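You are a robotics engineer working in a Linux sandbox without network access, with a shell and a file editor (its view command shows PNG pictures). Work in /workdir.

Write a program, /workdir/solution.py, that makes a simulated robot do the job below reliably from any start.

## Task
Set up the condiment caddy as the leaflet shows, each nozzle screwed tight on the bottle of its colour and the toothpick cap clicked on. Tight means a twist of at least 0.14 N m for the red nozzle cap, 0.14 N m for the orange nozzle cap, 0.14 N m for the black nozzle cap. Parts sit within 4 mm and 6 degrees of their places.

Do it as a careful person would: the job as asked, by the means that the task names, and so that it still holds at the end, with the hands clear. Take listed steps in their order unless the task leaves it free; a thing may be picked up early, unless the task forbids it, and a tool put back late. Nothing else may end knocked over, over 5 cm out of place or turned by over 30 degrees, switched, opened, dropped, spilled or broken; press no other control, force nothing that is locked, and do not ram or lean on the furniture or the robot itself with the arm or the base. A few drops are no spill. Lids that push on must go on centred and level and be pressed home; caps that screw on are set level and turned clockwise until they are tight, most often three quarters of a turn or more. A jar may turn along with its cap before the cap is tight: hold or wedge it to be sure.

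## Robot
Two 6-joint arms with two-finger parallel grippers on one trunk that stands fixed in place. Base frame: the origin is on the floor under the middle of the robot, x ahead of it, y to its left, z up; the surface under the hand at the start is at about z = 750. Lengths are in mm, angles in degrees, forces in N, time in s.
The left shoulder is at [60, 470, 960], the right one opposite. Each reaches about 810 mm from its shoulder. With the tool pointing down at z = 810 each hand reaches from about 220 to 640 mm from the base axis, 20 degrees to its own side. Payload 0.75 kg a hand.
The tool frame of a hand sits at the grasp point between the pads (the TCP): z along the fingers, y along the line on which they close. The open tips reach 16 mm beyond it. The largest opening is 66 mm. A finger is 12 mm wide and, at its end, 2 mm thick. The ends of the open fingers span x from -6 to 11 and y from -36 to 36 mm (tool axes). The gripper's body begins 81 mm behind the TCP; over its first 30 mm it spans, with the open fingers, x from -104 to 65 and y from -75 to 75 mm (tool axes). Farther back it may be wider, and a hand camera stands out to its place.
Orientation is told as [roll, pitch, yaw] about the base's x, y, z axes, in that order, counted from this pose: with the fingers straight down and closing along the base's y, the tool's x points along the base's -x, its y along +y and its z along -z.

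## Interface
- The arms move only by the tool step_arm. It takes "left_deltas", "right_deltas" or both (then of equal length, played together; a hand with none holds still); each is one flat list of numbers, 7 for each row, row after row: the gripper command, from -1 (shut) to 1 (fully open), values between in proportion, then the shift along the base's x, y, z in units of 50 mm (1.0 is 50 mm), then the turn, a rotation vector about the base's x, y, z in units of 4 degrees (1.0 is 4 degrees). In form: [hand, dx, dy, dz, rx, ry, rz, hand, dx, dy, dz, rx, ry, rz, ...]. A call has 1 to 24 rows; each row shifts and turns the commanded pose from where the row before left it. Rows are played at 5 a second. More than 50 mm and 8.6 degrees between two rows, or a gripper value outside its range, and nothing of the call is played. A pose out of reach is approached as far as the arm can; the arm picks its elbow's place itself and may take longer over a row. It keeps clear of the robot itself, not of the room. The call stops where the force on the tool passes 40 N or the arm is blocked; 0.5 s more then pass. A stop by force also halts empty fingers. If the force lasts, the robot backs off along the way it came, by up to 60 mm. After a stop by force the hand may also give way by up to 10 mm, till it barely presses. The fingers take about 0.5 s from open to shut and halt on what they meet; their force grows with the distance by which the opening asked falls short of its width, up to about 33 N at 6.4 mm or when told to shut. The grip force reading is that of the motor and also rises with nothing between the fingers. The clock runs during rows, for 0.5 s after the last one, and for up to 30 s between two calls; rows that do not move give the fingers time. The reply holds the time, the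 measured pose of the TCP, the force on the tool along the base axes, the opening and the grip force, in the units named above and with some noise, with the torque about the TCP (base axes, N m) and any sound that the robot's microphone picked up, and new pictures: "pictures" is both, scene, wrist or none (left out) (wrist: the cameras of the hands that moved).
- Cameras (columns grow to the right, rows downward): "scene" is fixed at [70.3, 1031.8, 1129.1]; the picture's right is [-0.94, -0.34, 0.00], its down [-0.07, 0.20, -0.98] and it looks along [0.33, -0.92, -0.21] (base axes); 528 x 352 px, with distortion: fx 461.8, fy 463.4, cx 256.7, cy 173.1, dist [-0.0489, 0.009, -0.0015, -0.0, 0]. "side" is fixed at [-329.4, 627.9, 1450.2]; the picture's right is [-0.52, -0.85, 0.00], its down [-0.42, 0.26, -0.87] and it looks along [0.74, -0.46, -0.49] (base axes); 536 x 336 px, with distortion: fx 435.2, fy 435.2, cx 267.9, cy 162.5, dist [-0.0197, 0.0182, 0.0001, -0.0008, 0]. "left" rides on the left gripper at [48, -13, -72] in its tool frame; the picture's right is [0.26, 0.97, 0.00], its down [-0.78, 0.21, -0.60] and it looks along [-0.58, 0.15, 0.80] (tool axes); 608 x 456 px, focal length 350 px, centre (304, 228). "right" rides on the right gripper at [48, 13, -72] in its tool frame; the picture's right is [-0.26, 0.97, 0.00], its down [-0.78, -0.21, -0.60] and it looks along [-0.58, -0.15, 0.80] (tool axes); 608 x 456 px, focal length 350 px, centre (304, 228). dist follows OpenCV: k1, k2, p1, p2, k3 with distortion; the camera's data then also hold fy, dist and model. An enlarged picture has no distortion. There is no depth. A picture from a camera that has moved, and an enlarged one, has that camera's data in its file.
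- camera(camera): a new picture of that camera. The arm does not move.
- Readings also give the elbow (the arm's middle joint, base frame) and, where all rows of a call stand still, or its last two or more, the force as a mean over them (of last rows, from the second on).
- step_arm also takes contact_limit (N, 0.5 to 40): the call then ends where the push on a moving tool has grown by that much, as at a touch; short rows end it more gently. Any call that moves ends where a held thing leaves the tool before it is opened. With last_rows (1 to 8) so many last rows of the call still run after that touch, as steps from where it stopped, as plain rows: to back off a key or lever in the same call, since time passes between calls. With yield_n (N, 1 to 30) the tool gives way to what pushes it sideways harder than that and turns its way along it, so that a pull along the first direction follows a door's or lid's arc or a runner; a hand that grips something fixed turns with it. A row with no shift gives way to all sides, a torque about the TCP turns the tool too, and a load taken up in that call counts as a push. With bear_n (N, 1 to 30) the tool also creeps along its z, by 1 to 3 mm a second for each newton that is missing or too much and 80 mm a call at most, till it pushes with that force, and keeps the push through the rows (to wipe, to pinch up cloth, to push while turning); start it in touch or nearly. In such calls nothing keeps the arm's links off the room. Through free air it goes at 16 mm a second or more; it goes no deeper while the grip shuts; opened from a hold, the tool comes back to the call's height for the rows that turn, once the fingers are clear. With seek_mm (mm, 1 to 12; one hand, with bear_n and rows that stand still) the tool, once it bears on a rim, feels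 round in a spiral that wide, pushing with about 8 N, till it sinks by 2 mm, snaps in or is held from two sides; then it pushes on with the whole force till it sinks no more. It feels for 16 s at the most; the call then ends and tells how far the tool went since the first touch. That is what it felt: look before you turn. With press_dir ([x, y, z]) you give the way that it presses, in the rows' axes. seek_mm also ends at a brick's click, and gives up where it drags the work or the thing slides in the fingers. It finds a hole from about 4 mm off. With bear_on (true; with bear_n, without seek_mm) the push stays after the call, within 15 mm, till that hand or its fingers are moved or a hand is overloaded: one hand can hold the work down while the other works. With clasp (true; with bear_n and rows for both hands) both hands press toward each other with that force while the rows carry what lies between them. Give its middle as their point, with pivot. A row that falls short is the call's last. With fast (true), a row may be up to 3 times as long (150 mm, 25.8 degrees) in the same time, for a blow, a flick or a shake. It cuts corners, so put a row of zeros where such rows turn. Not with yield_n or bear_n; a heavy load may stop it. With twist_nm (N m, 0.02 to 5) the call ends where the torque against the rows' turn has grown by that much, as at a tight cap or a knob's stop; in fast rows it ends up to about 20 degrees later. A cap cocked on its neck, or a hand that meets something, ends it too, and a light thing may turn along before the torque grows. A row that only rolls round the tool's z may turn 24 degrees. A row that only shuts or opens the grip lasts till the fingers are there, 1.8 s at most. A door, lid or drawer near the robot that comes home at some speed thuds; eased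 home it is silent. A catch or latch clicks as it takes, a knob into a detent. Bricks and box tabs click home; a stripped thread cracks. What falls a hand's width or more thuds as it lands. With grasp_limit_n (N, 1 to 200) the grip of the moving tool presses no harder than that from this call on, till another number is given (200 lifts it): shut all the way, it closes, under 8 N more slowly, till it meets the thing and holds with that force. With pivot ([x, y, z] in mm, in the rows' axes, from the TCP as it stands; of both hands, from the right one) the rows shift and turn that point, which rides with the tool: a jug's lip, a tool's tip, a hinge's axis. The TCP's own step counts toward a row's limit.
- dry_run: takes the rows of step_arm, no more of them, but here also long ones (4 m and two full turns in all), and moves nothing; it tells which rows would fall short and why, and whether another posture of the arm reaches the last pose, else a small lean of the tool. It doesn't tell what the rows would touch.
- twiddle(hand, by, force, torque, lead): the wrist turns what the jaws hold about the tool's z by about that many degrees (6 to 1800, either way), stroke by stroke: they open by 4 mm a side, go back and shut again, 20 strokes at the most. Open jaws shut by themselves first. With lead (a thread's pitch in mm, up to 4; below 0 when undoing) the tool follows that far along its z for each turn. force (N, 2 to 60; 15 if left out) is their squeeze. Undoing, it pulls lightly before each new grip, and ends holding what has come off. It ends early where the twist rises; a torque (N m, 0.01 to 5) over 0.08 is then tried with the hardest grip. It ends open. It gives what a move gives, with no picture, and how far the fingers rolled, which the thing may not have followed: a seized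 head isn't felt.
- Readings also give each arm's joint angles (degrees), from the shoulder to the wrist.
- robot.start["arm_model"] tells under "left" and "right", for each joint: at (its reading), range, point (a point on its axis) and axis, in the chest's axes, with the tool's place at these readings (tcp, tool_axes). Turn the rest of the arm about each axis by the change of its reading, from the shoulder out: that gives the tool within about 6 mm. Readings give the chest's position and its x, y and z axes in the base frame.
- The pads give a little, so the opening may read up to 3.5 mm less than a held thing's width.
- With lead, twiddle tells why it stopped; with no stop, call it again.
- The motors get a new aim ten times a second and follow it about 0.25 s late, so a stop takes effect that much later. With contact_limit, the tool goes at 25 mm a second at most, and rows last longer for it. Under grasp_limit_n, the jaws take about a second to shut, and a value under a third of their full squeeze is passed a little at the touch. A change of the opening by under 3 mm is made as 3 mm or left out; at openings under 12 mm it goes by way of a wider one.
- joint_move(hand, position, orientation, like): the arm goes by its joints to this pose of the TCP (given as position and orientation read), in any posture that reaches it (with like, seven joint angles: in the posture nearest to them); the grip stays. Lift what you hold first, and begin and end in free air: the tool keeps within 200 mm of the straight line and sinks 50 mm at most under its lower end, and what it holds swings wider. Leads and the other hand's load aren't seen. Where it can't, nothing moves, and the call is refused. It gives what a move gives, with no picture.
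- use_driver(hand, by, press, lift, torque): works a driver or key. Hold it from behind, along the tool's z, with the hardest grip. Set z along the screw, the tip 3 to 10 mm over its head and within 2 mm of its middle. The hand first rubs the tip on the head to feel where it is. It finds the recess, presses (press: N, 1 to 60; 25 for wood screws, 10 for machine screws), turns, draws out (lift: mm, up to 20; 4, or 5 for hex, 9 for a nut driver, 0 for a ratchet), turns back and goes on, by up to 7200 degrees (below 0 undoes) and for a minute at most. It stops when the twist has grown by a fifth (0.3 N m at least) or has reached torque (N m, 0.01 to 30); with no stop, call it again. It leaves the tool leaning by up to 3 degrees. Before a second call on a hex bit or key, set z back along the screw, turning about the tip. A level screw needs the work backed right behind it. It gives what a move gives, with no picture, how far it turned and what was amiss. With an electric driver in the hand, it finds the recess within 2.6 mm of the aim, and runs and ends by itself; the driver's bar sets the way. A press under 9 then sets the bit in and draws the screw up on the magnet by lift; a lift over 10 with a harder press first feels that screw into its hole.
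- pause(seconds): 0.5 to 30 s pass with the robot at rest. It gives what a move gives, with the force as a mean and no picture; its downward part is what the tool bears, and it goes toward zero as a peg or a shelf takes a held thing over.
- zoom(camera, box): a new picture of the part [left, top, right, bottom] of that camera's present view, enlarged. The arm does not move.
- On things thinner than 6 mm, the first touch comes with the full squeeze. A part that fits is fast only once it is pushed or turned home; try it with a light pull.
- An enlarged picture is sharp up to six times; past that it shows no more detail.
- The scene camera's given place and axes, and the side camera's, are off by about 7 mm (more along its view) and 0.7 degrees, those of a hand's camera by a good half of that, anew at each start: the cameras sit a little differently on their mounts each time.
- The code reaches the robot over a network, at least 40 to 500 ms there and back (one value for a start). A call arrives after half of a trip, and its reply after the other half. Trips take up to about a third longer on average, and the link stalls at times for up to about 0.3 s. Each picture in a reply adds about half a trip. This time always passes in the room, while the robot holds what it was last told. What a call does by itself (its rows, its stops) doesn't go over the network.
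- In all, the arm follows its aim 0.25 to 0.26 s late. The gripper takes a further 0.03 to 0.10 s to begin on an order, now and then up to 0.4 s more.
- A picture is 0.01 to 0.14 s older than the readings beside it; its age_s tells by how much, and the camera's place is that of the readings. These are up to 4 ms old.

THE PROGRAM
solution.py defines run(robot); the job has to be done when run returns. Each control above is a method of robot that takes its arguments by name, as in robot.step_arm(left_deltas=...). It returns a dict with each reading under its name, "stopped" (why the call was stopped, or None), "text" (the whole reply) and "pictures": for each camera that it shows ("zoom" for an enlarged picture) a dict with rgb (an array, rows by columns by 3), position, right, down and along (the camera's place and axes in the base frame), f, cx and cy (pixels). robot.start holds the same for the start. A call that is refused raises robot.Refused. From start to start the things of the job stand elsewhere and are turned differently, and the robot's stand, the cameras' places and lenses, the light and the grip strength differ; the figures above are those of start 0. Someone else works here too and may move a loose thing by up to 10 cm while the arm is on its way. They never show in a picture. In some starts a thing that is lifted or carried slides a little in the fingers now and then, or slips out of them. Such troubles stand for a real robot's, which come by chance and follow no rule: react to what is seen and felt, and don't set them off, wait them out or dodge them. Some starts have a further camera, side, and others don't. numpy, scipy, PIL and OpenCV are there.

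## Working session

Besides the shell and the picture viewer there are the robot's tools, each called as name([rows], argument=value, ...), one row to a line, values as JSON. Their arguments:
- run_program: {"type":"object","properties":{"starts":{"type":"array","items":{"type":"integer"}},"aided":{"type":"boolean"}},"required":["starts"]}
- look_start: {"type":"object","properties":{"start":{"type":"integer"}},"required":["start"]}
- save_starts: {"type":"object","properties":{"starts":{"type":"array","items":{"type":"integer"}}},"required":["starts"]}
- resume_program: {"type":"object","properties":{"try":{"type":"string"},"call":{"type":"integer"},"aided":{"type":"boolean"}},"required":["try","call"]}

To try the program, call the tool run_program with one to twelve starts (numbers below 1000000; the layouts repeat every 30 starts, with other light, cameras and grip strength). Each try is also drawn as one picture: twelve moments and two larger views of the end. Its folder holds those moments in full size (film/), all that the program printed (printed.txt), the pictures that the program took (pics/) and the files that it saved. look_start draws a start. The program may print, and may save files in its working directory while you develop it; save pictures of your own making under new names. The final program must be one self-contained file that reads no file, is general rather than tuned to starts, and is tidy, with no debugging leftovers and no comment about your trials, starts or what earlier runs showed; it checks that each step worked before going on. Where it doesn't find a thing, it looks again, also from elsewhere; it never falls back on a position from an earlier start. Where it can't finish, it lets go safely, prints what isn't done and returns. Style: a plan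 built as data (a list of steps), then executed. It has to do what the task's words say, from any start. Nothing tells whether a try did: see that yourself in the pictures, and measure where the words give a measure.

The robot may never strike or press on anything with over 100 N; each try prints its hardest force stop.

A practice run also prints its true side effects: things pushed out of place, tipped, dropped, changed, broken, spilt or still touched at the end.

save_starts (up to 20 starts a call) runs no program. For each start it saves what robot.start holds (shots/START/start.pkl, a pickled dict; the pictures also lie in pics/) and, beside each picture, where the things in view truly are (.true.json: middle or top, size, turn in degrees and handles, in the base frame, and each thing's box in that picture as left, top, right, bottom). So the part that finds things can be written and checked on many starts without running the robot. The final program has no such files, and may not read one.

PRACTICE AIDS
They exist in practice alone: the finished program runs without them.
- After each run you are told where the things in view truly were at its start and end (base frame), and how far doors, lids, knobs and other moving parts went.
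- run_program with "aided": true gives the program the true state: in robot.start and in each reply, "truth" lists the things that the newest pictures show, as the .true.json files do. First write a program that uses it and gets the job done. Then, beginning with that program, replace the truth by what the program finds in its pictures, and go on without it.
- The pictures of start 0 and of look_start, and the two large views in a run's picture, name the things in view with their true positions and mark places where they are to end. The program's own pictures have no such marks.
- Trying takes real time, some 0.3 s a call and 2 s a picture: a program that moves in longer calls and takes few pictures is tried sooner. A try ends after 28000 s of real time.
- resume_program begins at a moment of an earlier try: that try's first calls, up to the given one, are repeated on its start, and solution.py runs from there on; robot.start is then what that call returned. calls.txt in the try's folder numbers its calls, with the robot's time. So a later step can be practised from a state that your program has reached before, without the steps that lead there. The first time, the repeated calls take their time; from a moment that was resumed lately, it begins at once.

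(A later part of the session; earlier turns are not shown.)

```bash
cd /workdir; cat src/00_head.py src/10_geometry.py src/20_shapes.py src/25_parts.py
```

```text
"""Sets up the condiment caddy with two arms, guided by the hand cameras.

Lengths are in mm and angles in radians; a pose is a 4 x 4 matrix in the base frame.
"""
import contextlib
import copy
import functools
import itertools
import re
from dataclasses import dataclass, field

import cv2
import numpy as np
from scipy.optimize import least_squares
from scipy.spatial import ConvexHull
from scipy.spatial.distance import cdist
from scipy.spatial.transform import Rotation

DEG = np.pi / 180
TABLE = 750.0
UP = np.array([0.0, 0.0, 1.0])
RANDOM = np.random.default_rng(0)


class Trouble(Exception):
    """A step did not go as it should."""


class Lost(Trouble):
    """A thing is not where it was taken to be."""

    def __init__(self, thing):
        super().__init__(f"the {thing.name} is not where it should be")
        self.thing = thing


# ---------------------------------------------------------------- geometry

def rot(vector):
    return cv2.Rodrigues(np.asarray(vector, float))[0]


def rotvec(R):
    return Rotation.from_matrix(R).as_rotvec()


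def rx(a):
    c, s = np.cos(a), np.sin(a)
    return np.array([[1, 0, 0], [0, c, -s], [0, s, c]])


def ry(a):
    c, s = np.cos(a), np.sin(a)
    return np.array([[c, 0, s], [0, 1, 0], [-s, 0, c]])


def rz(a):
    c, s = np.cos(a), np.sin(a)
    return np.array([[c, -s, 0], [s, c, 0], [0, 0, 1]])


def pose(R=None, p=(0, 0, 0)):
    T = np.eye(4)
    if R is not None:
        T[:3, :3] = R
    T[:3, 3] = p
    return T


def inverse(T):
    return pose(T[:3, :3].T, -T[:3, :3].T @ T[:3, 3])


def apply(T, points):
    return np.asarray(points, float) @ T[:3, :3].T + T[:3, 3]


def shifted(T, shift):
    return pose(T[:3, :3], T[:3, 3] + shift)


def turned(T, R, about):
    return pose(R @ T[:3, :3], about + R @ (T[:3, 3] - about))


def norm(v):
    return np.linalg.norm(v, axis=-1)


def unit(v):
    return v / np.maximum(np.linalg.norm(v, axis=-1, keepdims=True), 1e-9)


def angle(a, b):
    return np.arccos(np.clip(unit(a) @ unit(b), -1, 1))


def wrap(a, period=2 * np.pi):
    return (a + period / 2) % period - period / 2


def heading(v):
    return np.arctan2(v[1], v[0])


def swing(a, b):
    """The shortest rotation that takes direction a to direction b."""
    return rot(unit(np.cross(a, b)) * angle(a, b))


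def blend(A, B, t):
    R = rot(t * rotvec(B[:3, :3] @ A[:3, :3].T)) @ A[:3, :3]
    return pose(R, A[:3, 3] + t * (B[:3, 3] - A[:3, 3]))


# ---------------------------------------------------------------- shapes

def ring(z, hx, hy=None, corner=None, x=0.0, y=0.0):
    """A level rectangle with rounded corners, or a circle if only hx is given."""
    if hy is None:
        a = np.arange(48) * 7.5 * DEG
        return np.c_[x + hx * np.cos(a), y + hx * np.sin(a), np.full(48, z)]
    points = []
    for quarter, (sx, sy) in enumerate([(1, 1), (-1, 1), (-1, -1), (1, -1)]):
        for a in (quarter + np.linspace(0, 1, 7 if corner else 1)) * np.pi / 2:
            points.append([x + sx * (hx - corner) + corner * np.cos(a),
                           y + sy * (hy - corner) + corner * np.sin(a), z])
    return np.array(points)


def lathe(*profile):
    return np.vstack([ring(z, radius) for z, radius in profile])


def hexagonal(radius, rounding, zs):
    """An upright hexagonal bar with rounded edges, two of them on the y axis."""
    return np.array([rz(k * 60 * DEG) @ (rz(a * DEG) @ [0, rounding, z] + [0, radius, 0])
                     for k, a, z in itertools.product(range(6), (-30, 0, 30), zs)])


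def box(xs, ys, zs):
    return np.array(list(itertools.product(xs, ys, zs)), float)


def slab(outline, half):
    """An outline in x and z, made thick along y."""
    return np.array([[x, y, z] for x, z in outline for y in (-half, half)], float)


def samples(a, b, step):
    """Points along a segment, each with the piece of the segment that it stands for."""
    n = max(1, int(round(norm(b - a) / step)))
    return a + (np.arange(n)[:, None] + 0.5) / n * (b - a), np.tile((b - a) / n, (n, 1))


def bounding_block(corners):
    """Middle, half sizes and corner radius of an upright rounded box around a solid."""
    low, high = corners.min(axis=0), corners.max(axis=0)
    middle, half = (low + high) / 2, (high - low) / 2
    diagonal = abs(corners - middle)[:, :2].sum(axis=1).max()
    return np.r_[middle, half, min((half[0] + half[1] - diagonal) / (2 - np.sqrt(2)), *half[:2])]


def slices(corners):
    """A solid in three layers if it narrows much toward its top, else whole."""
    levels = np.unique(corners[:, 2])
    knee, top = (corners[corners[:, 2] == z] for z in levels[-2:])
    if len(levels) < 3 or np.ptp(knee[:, 0]) - np.ptp(top[:, 0]) < 10:
        return [corners]
    waist = (knee[:, None] + top).reshape(-1, 3) / 2
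    return [corners[corners[:, 2] < levels[-1]], np.vstack([knee, waist]), np.vstack([waist, top])]


class Shape:
    """A union of convex solids, with the lines on it that a camera may see.

    marks are closed lines on the surface, each with the normal of the face that it lies on.
    """

    def __init__(self, solids, marks=(), step=2.5):
        self.solids, self.planes, lines = solids, [], []
        for corners in solids:
            hull = ConvexHull(corners)
            normals = hull.equations[:, :3]
            self.planes.append(np.unique(hull.equations.round(3), axis=0))
            for face, neighbours in enumerate(hull.neighbors):
                for k, other in enumerate(neighbours):
                    if face < other and normals[face] @ normals[other] < 0.9999:
                        a, b = corners[np.delete(hull.simplices[face], k)]
                        lines.append((a, b, normals[face], normals[other],
                                      normals[face] @ normals[other] < 0.6))
        for loop, normal in marks:
            for a, b in zip(loop, np.roll(loop, 1, axis=0)):
                lines.append((a, b, normal, normal, True))
        pieces = [samples(a, b, step) for a, b, *_ in lines]
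        counts = [len(points) for points, _ in pieces]
        self.points = np.vstack([points for points, _ in pieces])
        self.tangents = np.vstack([tangents for _, tangents in pieces])
        self.left, self.right, self.sharp = (
            np.repeat([line[k] for line in lines], counts, axis=0) for k in (2, 3, 4))
        self.corners = corners = np.vstack(solids)
        self.low, self.high = corners.min(axis=0), corners.max(axis=0)
        self.middle = (self.low + self.high) / 2
        self.radius = norm(corners - self.middle).max()
        cells = np.unique((self.points / 9).round(), axis=0, return_index=True)[1]
        self.skin = self.points[cells]
        self.blocks = np.array([bounding_block(part) for solid in solids for part in slices(solid)])

    def hides(self, points, eye, shrink):
        """Which points are hidden from the eye; all in the shape's own frame."""
        hidden = np.zeros(len(points), bool)
        rays = eye - points
        along = np.clip(((self.middle - points) * rays).sum(1) / (rays * rays).sum(1), 0, 1)
        near = np.flatnonzero(
            norm(points + along[:, None] * rays - self.middle) < self.radius + abs(shrink))
        for planes in self.planes if len(near) else ():
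            height = points[near] @ planes[:, :3].T + planes[:, 3] + shrink
            slope = rays[near] @ planes[:, :3].T
            crossing = -height / np.where(abs(slope) < 1e-9, 1e-9, slope)
            enter = np.where(slope < 0, crossing, 0).max(axis=1)
            leave = np.where(slope >= 0, crossing, 1).min(axis=1)
            hidden[near] |= np.maximum(enter, 0) < np.minimum(leave, 1)
        return hidden


# ---------------------------------------------------------------- the things of the job

CADDY_TOP, CADDY_FLOOR = 34.0, 8.0
POCKETS = {
    "pot": (-92, 44, 28.15), "cup": (-16, 44, 23.2), "tissue box": (78, 44, 39.4, 13.4, 0),
    "red bottle": (-99, -44, 24.2, 24.2, 0), "orange bottle": (-33, -44, 24.2, 24.2, 0),
    "black bottle": (33, -44, 24.2, 24.2, 0), "jar": (99, -44, 17.2),
    "handle": (0, 0, 100, 6.65, 0)}
CADDY = Shape([box((-135, 135), (-80, 80), (0, CADDY_TOP))],
              [(ring(CADDY_TOP, *size, x=x, y=y), UP) for x, y, *size in POCKETS.values()])
POT = Shape([lathe((0, 24.5), (3, 27), (52, 27))], [(ring(52, 24.5), UP)])
LID = Shape([lathe((0, 21), (6, 21)), lathe((6, 27.5), (9, 27.5)),
             lathe((13.5, 8), (25, 8), (26.2, 7))])
CUP = Shape([lathe((0, 19.5), (3, 22), (90, 22))], [(ring(90, 19.5), UP)])
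TISSUE_BOX = Shape([np.vstack([ring(z, 38 - cut, 12 - cut, 3.2 - cut) for z, cut in
                               [(0, 3), (0.9, 0.9), (3, 0), (59.3, 0), (61.4, 0.9), (62.3, 3)]])])
BOTTLE = Shape([np.vstack([ring(0, 20.2, 20.2, 5.6), ring(3, 23, 23, 8.4), ring(90, 23, 23, 8.4),
                           ring(104, 13.3, 13.3, 5)]), lathe((104, 13), (120, 13))])
JAR = Shape([lathe((0, 14), (2, 16), (62, 16))])
JAR_CAP = Shape([lathe((0, 19), (13.5, 19), (15, 17.4))])
NOZZLE = Shape([lathe((0, 17.1), (14.6, 17.1), (20.4, 5.4)), lathe((20.4, 5.4), (44, 3))],
               [(ring(0, 15), -UP)])
HANDLE = Shape([slab([(-99, 0), (99, 0), (99, 40), (58, 68), (-58, 68), (-99, 40)], 6),
                box((42, 58), (-6, 6), (68, 90)), box((-58, -42), (-6, 6), (68, 90)),
                box((-58, 58), (-6, 6), (90, 110))], [(ring(110, 16.2, 2.7, 0), UP)])
CARD = Shape([box((-28, 28), (-2, 2), (14, 70)), box((-15, 15), (-2, 2), (0, 14))])
BUNDLE = Shape([hexagonal(11.9, 3, (0, 200)), hexagonal(12.4, 3, (110, 135))], step=5)
RACK = Shape([box((-71, 28), (-20, 20), (0, 8)), box((-14, 14), (-60, 60), (0, 8)),
              *(box(xs, ys, (8, 20)) for xs in ((-71, -52.6), (-47.4, -6.7), (6.7, 28))
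                for ys in ((-15, -3), (3, 15)))])
HANDLE_IN_RACK, CARD_IN_RACK = (pose(rz(-90 * DEG), (x, 0, 8)) for x in (0, -50))
LEAFLET = Shape([box((-212, 212), (0, 3), (0, 301))])
LEAFLET_STAND = Shape([box((-212, 212), (40, 200), (0, 60)), box((-212, 212), (110, 200), (0, 180))],
                      step=999)
LEAFLET_LEAN = rx(-30 * DEG)
DECK = Shape([box((-300, 180), (-600, 600), (773, 843))], step=999)
WALL = Shape([box((-300, 1000), (-100, 0), (0, 1600))], step=999)
NOT_YET_SEEN = [(Shape([box((190, 900), (-620, 520), (750, 880))], step=999), np.eye(4)),
                (Shape([box((-450, 450), (0, 200), (0, 330))], step=999),
                 pose(rz(-90 * DEG) @ LEAFLET_LEAN, (570, -200, TABLE)))]


@dataclass
class Grip:
    """A point of a thing where the fingers may close on it: along its y, turned by spin.

    bite: how far the fingertips may reach past the point
    """
    z: float
    width: float
    x: float = 0.0
    bite: float = 12.0
    spin: float = 0.0
    cost: float = 0.0


@dataclass(eq=False)
class Thing:
    """A thing, its own z pointing up as it stands in the finished caddy.

    paint: for each of its colours, points at which it shows that colour
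    period: the turn about z after which it looks the same (0 if it is round)
    rests: how it may be turned when found on the table; falls: how, after a fall
    base, seat: what it goes on or into, and its pose there
    depth: how far it is lowered from first meeting its base until it is seated
    sink: how much farther it goes when it is screwed or pressed home
    slack: how exactly it must be lined up with its seat
    topple: from how far off upright it falls onto its foot (None if it cannot stand)
    """
    name: str
    shape: Shape
    paint: dict
    period: float = 0.0
    rests: tuple = (np.eye(4),)
    falls: tuple = ()
    base: "Thing" = None
    seat: np.ndarray = None
    depth: float = 0.0
    sink: float = 0.0
    grips: tuple = ()
    slack: float = 2.0
    topple: float = 0.0
    pose: np.ndarray = None
    seated: bool = False
    on_base: np.ndarray = None
    last_seen: np.ndarray = None
    taken_from: np.ndarray = None
    confirmed: bool = False
    fastened: bool = False
    turned: float = 0.0

    @property
    def middle(self):
        return apply(self.pose, self.shape.middle)

    @property
    def goal(self):
        return self.base.pose @ self.seat

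    @property
    def bases(self):
        """What the thing goes on, from the caddy upward."""
        return [*self.base.bases, self.base] if self.base else []

    @property
    def due(self):
        """Whether what it goes on is in place."""
        return all(base.seated for base in self.bases[1:])

    @property
    def mouth(self):
        """Points around the rim of the thing's seat."""
        return apply(self.goal, ring(self.depth + 2, *(self.shape.high[:2] + 4), 0))

    def dots(self, count=30):
        """Some points all over the thing."""
        return apply(self.pose, self.shape.skin[::1 + len(self.shape.skin) // count])

    def variants(self, T):
        """The poses that look the same as this one."""
        step = self.period or 15 * DEG
        if not self.period and abs(T[2, 2]) < 0.8:
            T = T @ pose(rz(heading(-T[2, :2])))
        return [T @ pose(rz(k * step)) for k in range(round(2 * np.pi / step))]

    def nearest(self, T, like):
        """The pose that looks the same as T and is turned least from another."""
        R = T[:3, :3].T @ like[:3, :3]
        turn = np.arctan2(R[1, 0] - R[0, 1], R[0, 0] + R[1, 1])
        return T @ pose(rz(turn - wrap(turn, self.period) if self.period else turn))


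def catalogue():
    """The things of the job by name, the most striking first."""
    things = {}

    def add(name, shape, paint, grips=(), base="caddy", height=CADDY_FLOOR,
            depth=CADDY_TOP - CADDY_FLOOR, **more):
        x, y = POCKETS.get(name, (0, 0))[:2]
        things[name] = Thing(name, shape, paint, base=things[base] if grips else None,
                             seat=pose(p=(x, y, height)), depth=depth, grips=grips, **more)

    def across(z, width, x, bite=12.0):
        return [Grip(z, width, k * x, bite, cost=0.4 * abs(k)) for k in (0, -1, 1)]

    def core(half, *zs):
        return box((-half, half), (-half, half), zs)

    def laid(shape, R):
        low = (shape.corners @ R.T)[:, 2].min()
        return pose(R, np.r_[-(R @ shape.middle)[:2], -low])

    def tumbled(shape, *turns):
        return tuple(laid(shape, turn) for turn in turns)

    on_side, on_face, on_head = ry(90 * DEG), rx(90 * DEG), ry(180 * DEG)
    in_rack = dict(period=180 * DEG, rests=(pose(p=(0, 0, 8)),), slack=1.0, topple=None)
    by_neck = [Grip(114, 26, bite=7, spin=k * 15 * DEG, cost=3) for k in range(6)]
    add("caddy", CADDY, {"beech": box((-129, -66, 0, 66, 129), (-75, -14, 75), [CADDY_TOP])},
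        period=360 * DEG)
    add("leaflet", LEAFLET, {"paper": box(np.linspace(-200, 200, 7), [0], (8, 28, 110))},
        period=360 * DEG, rests=(pose(rz(-90 * DEG) @ LEAFLET_LEAN, (0, 0, 2)),))
    add("handle", HANDLE, {"brown": np.vstack([box((-90, -60, 0, 60, 90), [0], (22, 38)),
                                               box((-48, 0, 48), [0], (60, 100))])},
        across(101, 12, 45, 9), falls=tumbled(HANDLE, on_face), **in_rack)
    add("card", CARD, {"pale": box((-23, 0, 23), [0], (20, 42, 65))}, across(57, 4, 18, 8),
        "handle", 96, 14, falls=tumbled(CARD, on_face), **in_rack)
    add("rack", RACK, {"beech": box((-62, -36, -18, 18), (-9, 9), [20])}, period=360 * DEG, rests=(),
        falls=(np.eye(4),))
    for colour in ("red", "orange", "black"):
        add(colour + " bottle", BOTTLE, {colour: core(16, 72, 86)}, [Grip(78, 46), *by_neck],
            period=90 * DEG, falls=tumbled(BOTTLE, on_side))
    add("tissue box", TISSUE_BOX, {"teal": box((-31, 0, 31), (-7, 7), (8, 56))}, across(47, 24, 20),
        period=180 * DEG, falls=tumbled(TISSUE_BOX, on_face, on_side))
    add("jar", JAR, {"sky": core(8, 8, 32, 56)}, [Grip(48, 32), Grip(15, 32, cost=3)],
        falls=tumbled(JAR, on_side))
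    add("pot", POT, {"relish": core(5, 38), "pale": core(16, 14, 50)}, [Grip(42, 54)],
        falls=tumbled(POT, on_side))
    add("lid", LID, {"pale": ring(8, 21)[::6], "green": core(2, 20)}, [Grip(20, 16)], "pot", 46, 6)
    add("cup", CUP, {"grey": core(10, 90), "line": ring(90, 20.7)[::4]}, [Grip(73, 44)], falls=tumbled(CUP, on_side))
    add("jar cap", JAR_CAP, {"blue": core(9, 8)}, [Grip(9.5, 38)], "jar", 54.5, 7.5, sink=1, slack=1.2,
        falls=tumbled(JAR_CAP, on_head))
    add("chopsticks", BUNDLE, {"green": core(5, 8, 50, 95, 150, 192), "pale": core(3, 122)},
        [Grip(z, 30, bite=5.5, cost=abs(z - 125) / 100) for z in (125, 150, 178, 85)],
        "cup", 3, 87, rests=tumbled(BUNDLE, on_side), slack=2.0, topple=None)
    for colour in ("red", "orange", "black"):
        add(colour + " nozzle", NOZZLE, {colour: np.vstack([core(8, 4, 12), core(1, 28)])},
            [Grip(9.5, 34, bite=8)], colour + " bottle", 114, 6, sink=6, slack=1.2, topple=31 * DEG,
            rests=(laid(NOZZLE, ry(115.7 * DEG)), np.eye(4)))
    return things
```

```bash
cd /workdir; cat src/30_arm.py src/50_motion.py
```

```text
# ---------------------------------------------------------------- the arms

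UPPER_ARM, FOREARM, HAND = np.array([59.55, 0.0, 300.0]), 300.0, 199.8
LONGEST = 594.0
TOOL_DOWN = np.diag([-1.0, 1.0, -1.0])
WRIST_TO_TOOL = np.array([[0, 0, 1.0], [0, 1, 0], [-1, 0, 0]])
JOINT_LOW = np.array([-110, -70, 25, -150, 16, -168]) * DEG
JOINT_HIGH = np.array([110, 68.5, 150, 150, 120, 168]) * DEG
JOINT_RESERVE = np.array([5, 1.2, 3, 10, 2.5, 4]) * DEG
JOINT_ENDS = np.array([[-174, -103, 14, -174, -104, -174.5], [174, 70.5, 177, 174, 125.5, 174.5]]) * DEG
STIFFNESS = np.array([300, 300, 300, 70, 70, 70]) * 1e3  # N mm per radian
FRICTION = np.array([0.1, 0.85, 0.38, 0.15, 0.2, 0.2]) * DEG
WEIGHTS = np.array([15.9, 1.5, 3.2, 270, 260])  # N at elbow, wrist and tool; N mm along its x and y
WIDEST = 66.0
PAD, TIP = 2.75, 16.0  # x of the pads' middle and z of their tips, in the tool's axes

FINGER_SECTIONS = np.array([  # z, x from, x to, y from, y to: in the tool's axes, when shut
    [16, -2, 7.5, 0, 2], [-33, -23, 18.5, 3.9, 27], [-48, -29, 28, 5, 28], [-70, -22, 20, 5.5, 28]])
FINGERS = [Shape([np.vstack([box(s[1:3], side * s[3:5], s[:1]) for s in FINGER_SECTIONS])], step=99)
           for side in (1, -1)]
PALM = Shape([box((-24, 22), (-79, 79), (-105, -61)), box((-116, 64), (-31, 31), (-144, -92)),
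              box((-40, 40), (-40, 40), (-240, -100))], step=999)


def finger_points():
    points = []
    for z in (16, 11, 5, -2, -10, -19, -28, -38, -48, -59):
        x0, x1, y0, y1 = (np.interp(-z, -FINGER_SECTIONS[:, 0], s) for s in FINGER_SECTIONS.T[1:])
        xs = np.linspace(min(x0, -3.3), max(x1, 8.8), 3 if z > -15 else 5)
        points.append(box(xs, (y0, y1), [z]))
    return np.vstack(points)


FINGER_POINTS = finger_points()
HAND_BALLS = np.vstack([np.c_[centres, np.full(len(centres), radius)] for centres, radius in [
    (box((-11, 9), np.linspace(-66, 66, 8), (-74, -92)), 13),
    (box((48,), (-13, 13), (-80,)), 15), (box((28, 48), (-10, 10), (-100,)), 16),
    (box((-102, -86, -70), (-17, 0, 17), (-106, -130)), 14), (box((-48,), (-12, 12), (-135,)), 18),
    (box((0,), (0,), (-130, -165, -200)), 44)]])
FINGERS_END = 2 * len(FINGER_POINTS)
LINK_SHARES = np.array([[1 - t, t] for t in np.arange(1, 7) / 6] + [[0, t] for t in (0.8, 0.6, 0.4)])


def hand_balls(T, opening):
    finger = FINGER_POINTS + [0, opening / 2, 0]
    return (apply(T, np.vstack([finger, finger * [1, -1, 1], HAND_BALLS[:, :3]])),
            np.r_[np.zeros(FINGERS_END), HAND_BALLS[:, 3]])


def chain(q):
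    """Elbow, wrist and tool pose, from the shoulder, for six joint angles."""
    upper = rz(q[0]) @ ry(q[1])
    fore = upper @ ry(q[2] - np.pi / 2)
    hand = fore @ rx(q[3]) @ ry(q[4]) @ rx(q[5])
    elbow = upper @ UPPER_ARM
    wrist = elbow + FOREARM * fore[:, 0]
    return elbow, wrist, pose(hand @ WRIST_TO_TOOL, wrist + HAND * hand[:, 0])


def unchain(T):
    """The joint angles that put the tool at a pose from the shoulder, or as near as they can."""
    wrist = T[:3, 3] - HAND * T[:3, 2]
    a, b, span = norm(UPPER_ARM), FOREARM, norm(wrist)
    rise = np.arcsin(wrist[2] / span)
    upper = rise + np.arccos(np.clip((a * a + span * span - b * b) / (2 * a * span), -1, 1))
    fore = rise - np.arccos(np.clip((b * b + span * span - a * a) / (2 * b * span), -1, 1))
    shoulder = np.arctan2(UPPER_ARM[2], UPPER_ARM[0]) - upper
    M = (rz(heading(wrist)) @ ry(-fore)).T @ T[:3, :3] @ WRIST_TO_TOOL.T
    return np.array([heading(wrist), shoulder, np.pi / 2 - fore - shoulder,
                     np.arctan2(M[1, 0], -M[2, 0]), np.arccos(np.clip(M[0, 0], -1, 1)),
                     np.arctan2(M[0, 1], M[0, 2])])


def camera_pose(picture):
    axes = np.array([picture["right"], picture["down"], picture["along"]]).T
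    return pose(Rotation.from_matrix(axes).as_matrix(), picture["position"])


class Arm:
    """One arm: its readings, and how its true pose differs from them.

    Joint angles are always as read; tool and camera poses are the true ones.
    """

    def __init__(self, name, start):
        self.name = name
        self.shoulder = np.add(start["chest position"], start["arm_model"][name]["point"][1])
        self.side = np.sign(self.shoulder[1])
        self.read(start)
        self.picture = start["pictures"][name]
        self.given_mount = inverse(self.reading) @ camera_pose(self.picture)
        self.set_errors(np.zeros(18))
        self.restart()
        self.gain = np.ones(3, np.float32)
        self.grip, self.straining = WIDEST, False
        self.load = self.hold = self.grasp = None

    def read(self, reply):
        roll, pitch, yaw = np.array(reply[self.name + "_orientation"]) * DEG
        self.reading = pose(rz(yaw) @ ry(pitch) @ rx(roll) @ TOOL_DOWN,
                            reply[self.name + "_position"])
        self.q = unchain(shifted(self.reading, -self.shoulder))
        self.opening = reply[self.name + "_opening"]

    def restart(self):
        """Takes the arm to be at rest where it was told to be, as it is after a stop."""
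        self.aim = self.q
        self.bias, self.sense, self.push = np.zeros((3, 6))
        self.command = self.command_for(self.q)

    def sag(self, q):
        """How far the arm's own weight turns its soft joints."""
        heights = np.array([[elbow[2], wrist[2], T[2, 3], T[2, 0], T[2, 1] * self.side]
                            for elbow, wrist, T in map(chain, q + 1e-4 * np.eye(7, 6))])
        return (heights[6] - heights[:6]) @ WEIGHTS / 1e-4 / STIFFNESS

    def command_for(self, q):
        """Takes a new aim; returns a command that makes up for the joints' sag and friction."""
        self.sense = np.clip(self.sense + (q - self.aim) / (0.1 * DEG), -1, 1)
        self.aim = q
        q = np.clip(q - self.sag(q) + self.bias + self.push + self.sense * FRICTION, *JOINT_ENDS)
        return shifted(chain(q)[2], self.shoulder)

    def bear(self, point, newtons):
        """Sets the soft joints' commands so that a point on the tool presses straight down."""
        heights = [apply(self.tool(self.aim + step), point)[2] for step in 1e-4 * np.eye(7, 6)]
        self.push = newtons * (heights[6] - heights[:6]) / 1e-4 / STIFFNESS

    def set_errors(self, errors):
        """Offsets of the joints, of the camera's mount and of the arm's foot."""
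        self.errors = errors
        self.mount = self.given_mount @ pose(rot(errors[9:12]), errors[6:9])
        self.foot = pose(rot(errors[15:18]), self.shoulder + errors[12:15])
        self.from_foot = inverse(self.foot)

    def tool(self, q=None):
        return self.foot @ chain((self.q if q is None else q) + self.errors[:6])[2]

    def joints(self, T, utmost=False):
        """Joint angles for a tool pose, or None if it is out of comfortable or utmost reach."""
        local, utmost = self.from_foot @ T, utmost or self.straining
        if norm(local[:3, 3] - HAND * local[:3, 2]) > LONGEST + 6 * utmost:
            return None
        q = unchain(local) - self.errors[:6]
        room = np.minimum(q - JOINT_LOW, JOINT_HIGH - q - np.maximum(self.errors[:6], 0))
        return q if (room + JOINT_RESERVE * utmost > 0).all() else None

    def shoulder_pace(self, q):
        """How far the shoulder may rise in a row: near full stretch, its lag reads as a large force."""
        slack = max(LONGEST + 8 - norm(chain(q)[1]), 6)
        return 0.066 * DEG * slack * (1 if self.load else 2.5)

    def joints_at(self, picture):
        tool = camera_pose(picture) @ inverse(self.given_mount)
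        return unchain(shifted(tool, -self.shoulder))

    def frame(self, points):
        """The part of the hand's picture that shows some points."""
        view = View(self.picture, self.tool() @ self.mount)
        pixels = view.project(points)[0]
        low, high = pixels.min(axis=0), pixels.max(axis=0)
        half = view.size / 2 * np.clip(((high - low + 40) / view.size).max(), 0.33, 1)
        middle = np.clip((low + high) / 2, half, view.size - half)
        return [int(x) for x in np.r_[middle - half, middle + half]]

    def balls(self, q, opening):
        """Centres and radii of balls that cover the arm, the fingers' first."""
        elbow, wrist, T = chain(q + self.errors[:6])
        centres, radii = hand_balls(T, opening)
        links = LINK_SHARES @ np.array([wrist, elbow])
        return apply(self.foot, np.vstack([centres, links])), np.r_[radii, np.full(len(links), 45)]

    def holds(self, width):
        """Whether the fingers stand as they do on a thing of this width."""
        return max(width - 5.5, 0.25) < self.opening < width + 4

    def fingers(self, T, opening):
        return [(shape, T @ pose(p=(0, side * opening / 2, 0)))
                for shape, side in zip(FINGERS, (1, -1))]


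# ---------------------------------------------------------------- moving without collisions

class Obstacles:
    """Rounded boxes and balls to keep clear of, and the table."""

    def __init__(self, placed, balls=None, leeway=0.0):
        blocks = np.vstack([shape.blocks for shape, _ in placed])
        frames = np.array([T for shape, T in placed for _ in shape.blocks])
        self.axes = frames[:, :3, :3]
        self.middles = frames[:, :3, 3] + np.einsum("bij,bj->bi", self.axes, blocks[:, :3])
        self.sizes = norm(blocks[:, 3:6])
        self.corners = blocks[:, 6:]
        self.halves = blocks[:, 3:6] - self.corners * [1, 1, 0]
        self.balls, self.leeway = balls, leeway

    def gaps(self, centres, radii=0.0, floor=True):
        """The free space around each ball."""
        gaps = centres[:, 2] - TABLE if floor else np.full(len(centres), 99.0)
        low, high = centres.min(axis=0), centres.max(axis=0)
        near = norm(self.middles - np.clip(self.middles, low, high)) < self.sizes + 80
        if near.any():
            local = (centres - self.middles[near, None]) @ self.axes[near]
            out = abs(local) - self.halves[near, None]
            x, y, z = out[..., 0], out[..., 1], out[..., 2]
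            flat = (np.hypot(np.maximum(x, 0), np.maximum(y, 0)) + np.minimum(np.maximum(x, y), 0)
                    - self.corners[near])
            solid = np.hypot(np.maximum(flat, 0), np.maximum(z, 0)) + np.minimum(np.maximum(flat, z), 0)
            gaps = np.minimum(gaps, solid.min(axis=0))
        if self.balls is not None:
            others, sizes = self.balls
            near = norm(others - np.clip(others, low, high)) < sizes + 80
            if near.any():
                apart = norm(centres - others[near, None]) - sizes[near, None]
                gaps = np.minimum(gaps, apart.min(axis=0))
        return gaps - radii + self.leeway


def between(arm, a, b, hold=None):
    """Joint angles along a move; a held thing tips no more than it has to."""
    if hold is None:
        span = norm(arm.tool(b)[:3, 3] - arm.tool(a)[:3, 3])
        return list(np.linspace(a, b, 2 + int(max(span / 18, abs(b - a).max() / (3.5 * DEG))))[1:])
    path, loose = [a], between(arm, a, b)
    first, last = ((arm.tool(q) @ hold)[:3, 2] for q in (a, b))
    for k, q in enumerate(loose, 1):
        T = arm.tool(q)
        wanted = unit(first + (last - first) * k / len(loose))
        q = arm.joints(turned(T, swing((T @ hold)[:3, 2], wanted), T[:3, 3] - HAND * T[:3, 2]), True)
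        if q is None or abs(q - path[-1]).max() > 14 * DEG:
            return None
        path.append(q)
    return path[1:]


def straight(arm, A, B, step=8.0):
    """Joint angles along a straight move of the tool, or None."""
    turn = norm(rotvec(B[:3, :3] @ A[:3, :3].T))
    count = 1 + int(max(norm(B[:3, 3] - A[:3, 3]) / step, turn / (4 * DEG)))
    path = [arm.joints(blend(A, B, t), True) for t in np.linspace(0, 1, count + 1)]
    if any(q is None for q in path) or abs(np.diff(path, axis=0)).max() > 20 * DEG:
        return None
    return path[1:]


class Rig:
    """The robot and what is known of the things around it."""

    def __init__(self, robot):
        self.robot = robot
        self.arms = [Arm(name, robot.start) for name in ("left", "right")]
        self.things = catalogue()
        self.room = {DECK: np.eye(4), WALL: pose(p=(0, -600, 0))}
        self.unknown = NOT_YET_SEEN
        self.table = None
        self.leeway = 0.0
        self.bumps = self.snaps = 0
        self.reply = robot.start

    def other(self, arm):
        return self.arms[1 - self.arms.index(arm)]

    def placed(self, but=()):
        adrift = [rider for thing in self.things.values() if thing.pose is None
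                  for rider in self.riders(thing)]
        return [(thing.shape, thing.pose) for thing in self.things.values()
                if thing not in adrift and thing not in but]

    def holder(self, thing):
        return next((arm for arm in self.arms if arm.load is thing), None)

    def riders(self, thing):
        """A thing and all that is seated on it."""
        return [thing] + [rider for other in self.things.values()
                          if other.base is thing and other.seated for rider in self.riders(other)]

    def move(self, thing, T):
        """Notes a new pose of a thing, and so of all that is seated on it."""
        thing.pose = T
        if thing.seated:
            thing.on_base = inverse(thing.base.pose) @ T
        for rider in self.riders(thing)[1:]:
            rider.pose = rider.base.pose @ rider.on_base

    def forget(self, thing):
        if thing.pose is not None:
            thing.last_seen, thing.pose, thing.seated = thing.pose, None, False

    def inside_table(self, points):
        """How far points lie inside the table's edges."""
        return np.minimum(points[:, :2] - self.table[0], self.table[1] - points[:, :2]).min(axis=1)

    def obstacles(self, arm=None, but=()):
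        """Everything but some things and their riders; for an arm, the other arm too."""
        balls = None
        if arm is not None:
            other = self.other(arm)
            centres, radii = other.balls(other.q, other.opening)
            keep = (radii > 0) | (np.arange(len(radii)) % 7 == 0)
            balls = centres[keep], radii[keep] + 30
            but = (*but, arm.load)
        but = [rider for thing in but if thing for rider in self.riders(thing)]
        return Obstacles([*self.room.items(), *self.unknown, *self.placed(but)], balls, self.leeway)

    def call(self, control, **arguments):
        try:
            self.reply = getattr(self.robot, control)(**arguments)
        except self.robot.Refused as refusal:
            raise Trouble(f"a call was refused: {refusal}") from refusal
        self.snaps += bool(re.search("heard.*(snap|click)", self.reply["text"]))
        for arm in self.arms:
            arm.read(self.reply)
            if arm.load is not None:
                self.move(arm.load, arm.tool() @ arm.hold)
        return self.reply

    def send(self, arm, commands, **options):
        """Plays one row for each commanded pose; returns why it was stopped, if it was."""
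        for k in range(0, len(commands), 24):
            batch, rows = commands[k:k + 24], []
            for A, B in zip([arm.command, *batch], batch):
                rows += [2 * arm.grip / WIDEST - 1, *(B[:3, 3] - A[:3, 3]) / 50,
                         *rotvec(B[:3, :3] @ A[:3, :3].T) / (4 * DEG)]
            reply = self.call("step_arm", **{arm.name + "_deltas": list(map(float, rows))}, **options)
            arm.command = batch[-1]
            stopped = reply["stopped"] or ("out of reach" in reply["text"] and "out of reach")
            if stopped:
                arm.restart()
                self.bumps += bool(re.search("force|blocked", stopped))
            if arm.load is not None and not arm.holds(arm.grasp.width):
                raise Lost(arm.load)
            if stopped:
                return stopped
        return None

    def play(self, arm, path, speed=200.0, rest=0, **options):
        """Moves through joint angles at an even pace, then rests for some rows."""
        rises = abs(np.diff([q[1] for q in (arm.aim, *path)]))
        poses = [arm.command, *map(arm.command_for, path)]
        lengths = [max(norm(B[:3, 3] - A[:3, 3]) / (speed / 5),
                       norm(rotvec(B[:3, :3] @ A[:3, :3].T)) / (8 * DEG * min(1, speed / 100)),
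                       rise / arm.shoulder_pace(q) * (1 + self.bumps / 2), 1e-6)
                   for A, B, q, rise in zip(poses, poses[1:], path, rises)]
        marks = np.r_[0, np.cumsum(lengths)]
        ticks = np.linspace(0, marks[-1], 2 + int(marks[-1]))[1:]
        places = np.interp(ticks, marks, np.arange(len(poses)))
        commands = [blend(poses[k], poses[k + 1], t - k)
                    for t in places for k in [min(int(t), len(poses) - 2)]]
        return self.send(arm, commands + commands[-1:] * rest, **options)

    def open(self, arm, width, **options):
        arm.grip = float(np.clip(width, 0, WIDEST))
        self.send(arm, [arm.command], **options)

    def gap(self, arm, q, obstacles, opening=None, load=None, hold=None):
        """The least free space around an arm and what it holds."""
        centres, radii = arm.balls(q, arm.opening if opening is None else opening)
        if load is not None:
            skin = apply(arm.tool(q) @ hold, load.shape.skin)
            centres, radii = np.vstack([centres, skin]), np.r_[radii, np.zeros(len(skin))]
        return obstacles.gaps(centres, radii).min()

    def route(self, arm, goal):
        """A clear way to joint angles: direct, or by postures that are tried at random."""
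        obstacles, start = self.obstacles(arm), arm.aim
        hold = arm.hold if arm.load is not None else None

        def gap(q):
            return self.gap(arm, q, obstacles, max(arm.opening, arm.grip), arm.load, hold)

        ends = [(arm.tool(q)[:3, 3], gap(q)) for q in (start, goal)]

        def leg(a, b, margin):
            path = between(arm, a, b, hold)
            for k in RANDOM.permutation(len(path or [])):
                here = arm.tool(path[k])[:3, 3]
                needed = min([margin] + [room - 2 + 0.15 * norm(here - end) for end, room in ends])
                if gap(path[k]) < needed:
                    return None
            return path

        def wander(q, reach, stray):
            T = arm.tool(q)
            inward = unit((arm.shoulder - T[:3, 3]) * (1 - UP))
            shift = RANDOM.uniform(0.2, 1) * UP + RANDOM.uniform() ** 2 * inward + RANDOM.normal(0, stray, 3)
            turn = RANDOM.normal(0, stray, 3) * (UP + 0.4 * (1 - UP) * (hold is None))
            return arm.joints(shifted(turned(T, rot(turn), T[:3, 3]), reach * shift))

        direct = leg(start, goal, 22)
        if direct:
            return direct
        trees = [[start]], [[goal]]
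        for attempt in range(900):
            margin, mine, theirs = max(22 - attempt / 25, 7), trees[attempt % 2], trees[1 - attempt % 2]
            way = mine[RANDOM.integers(len(mine)) if attempt % 4 > 1 and attempt > 30 else 0]
            via = wander(way[-1], RANDOM.uniform(30, min(60 + 5 * attempt, 280)), min(0.15 + attempt / 150, 0.6))
            step = via is not None and leg(way[-1], via, margin)
            if step:
                mine.append(way + step)
                for other in sorted(theirs, key=lambda other: norm(other[-1] - via))[:3]:
                    across = leg(via, other[-1], margin)
                    if across:
                        path = mine[-1] + across[:-1] + other[::-1]
                        return path[::-1][1:] if attempt % 2 else path[1:]
        return None

    def travel(self, arm, goal, rest=4):
        path = None if goal is None else self.route(arm, goal)
        if path is None:
            raise Trouble(f"the {arm.name} arm finds no clear way")
        stopped = self.play(arm, path, 160 if arm.load else 230, rest)
        if stopped:
            raise Trouble(f"the {arm.name} arm was stopped: {stopped}")

    def glide(self, arm, T, speed=80.0, rest=0, **options):
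        """A straight move from where the tool was last sent."""
        path = straight(arm, arm.tool(arm.aim), T)
        if path is None:
            raise Trouble(f"the {arm.name} arm cannot reach")
        return self.play(arm, path, speed, rest, **options)

    def learn(self, arm, gain=1.0):
        """Corrects later commands by how far the joints have come to rest from their aim."""
        arm.bias = arm.bias + gain * np.clip(arm.aim - arm.q, -4 * DEG, 4 * DEG)

    def settle(self, arm, T, back, tolerance, point=(0, 0, 0), tries=3, room=np.inf):
        """Brings a point that rides on the tool to its place; returns how far it is off.

        After a miss it backs off and comes in again, so that friction acts the same way;
        but not once it has run past its place by more than there is room.
        """
        stopped = self.glide(arm, T, 35, 1)
        q, far = arm.aim, arm.joints(shifted(T, back), True)
        for attempt in range(tries + 1):
            if stopped:
                raise Trouble(f"the {arm.name} arm was stopped: {stopped}")
            miss = apply(arm.tool(), point) - apply(T, point)
            short = miss @ unit(back)
            if attempt and norm(miss) > 10:
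                arm.restart()
                raise Trouble(f"something holds the {arm.name} hand back")
            if (attempt == tries or far is None or -short > room
                    or norm(miss - 0.55 * short * unit(back)) < tolerance):
                return miss
            self.learn(arm, 0.9 - 0.2 * attempt)
            side = np.where(far - q > -0.05 * DEG, 1, -1)
            self.play(arm, [q + side * np.maximum(abs(far - q), 0.4 * DEG)], 120)
            stopped = self.play(arm, [q], 35, 1)

    @contextlib.contextmanager
    def lenient(self, leeway):
        """Lets plans come nearer to things and to the arms' limits."""
        self.leeway = leeway
        for arm in self.arms:
            arm.straining = True
        try:
            yield
        finally:
            self.leeway = 0.0
            for arm in self.arms:
                arm.straining = False

    def snap(self, arm, points=None):
        """A new view through a hand's camera, enlarged to show these points if any are given."""
        if points is None:
            picture = self.robot.camera(camera=arm.name)["pictures"][arm.name]
        else:
            picture = self.robot.zoom(camera=arm.name, box=arm.frame(points))["pictures"]["zoom"]
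        tool = arm.tool(arm.joints_at(picture))
        other = self.other(arm)
        view = View(picture, tool @ arm.mount, arm.fingers(tool, arm.opening), arm.gain)
        if view.project(other.tool()[:3, 3])[1] > 60 and norm(other.tool()[:3, 3] - tool[:3, 3]) < 450:
            view.screens += [*other.fingers(other.tool(), other.opening), (PALM, other.tool())]
        return view
```

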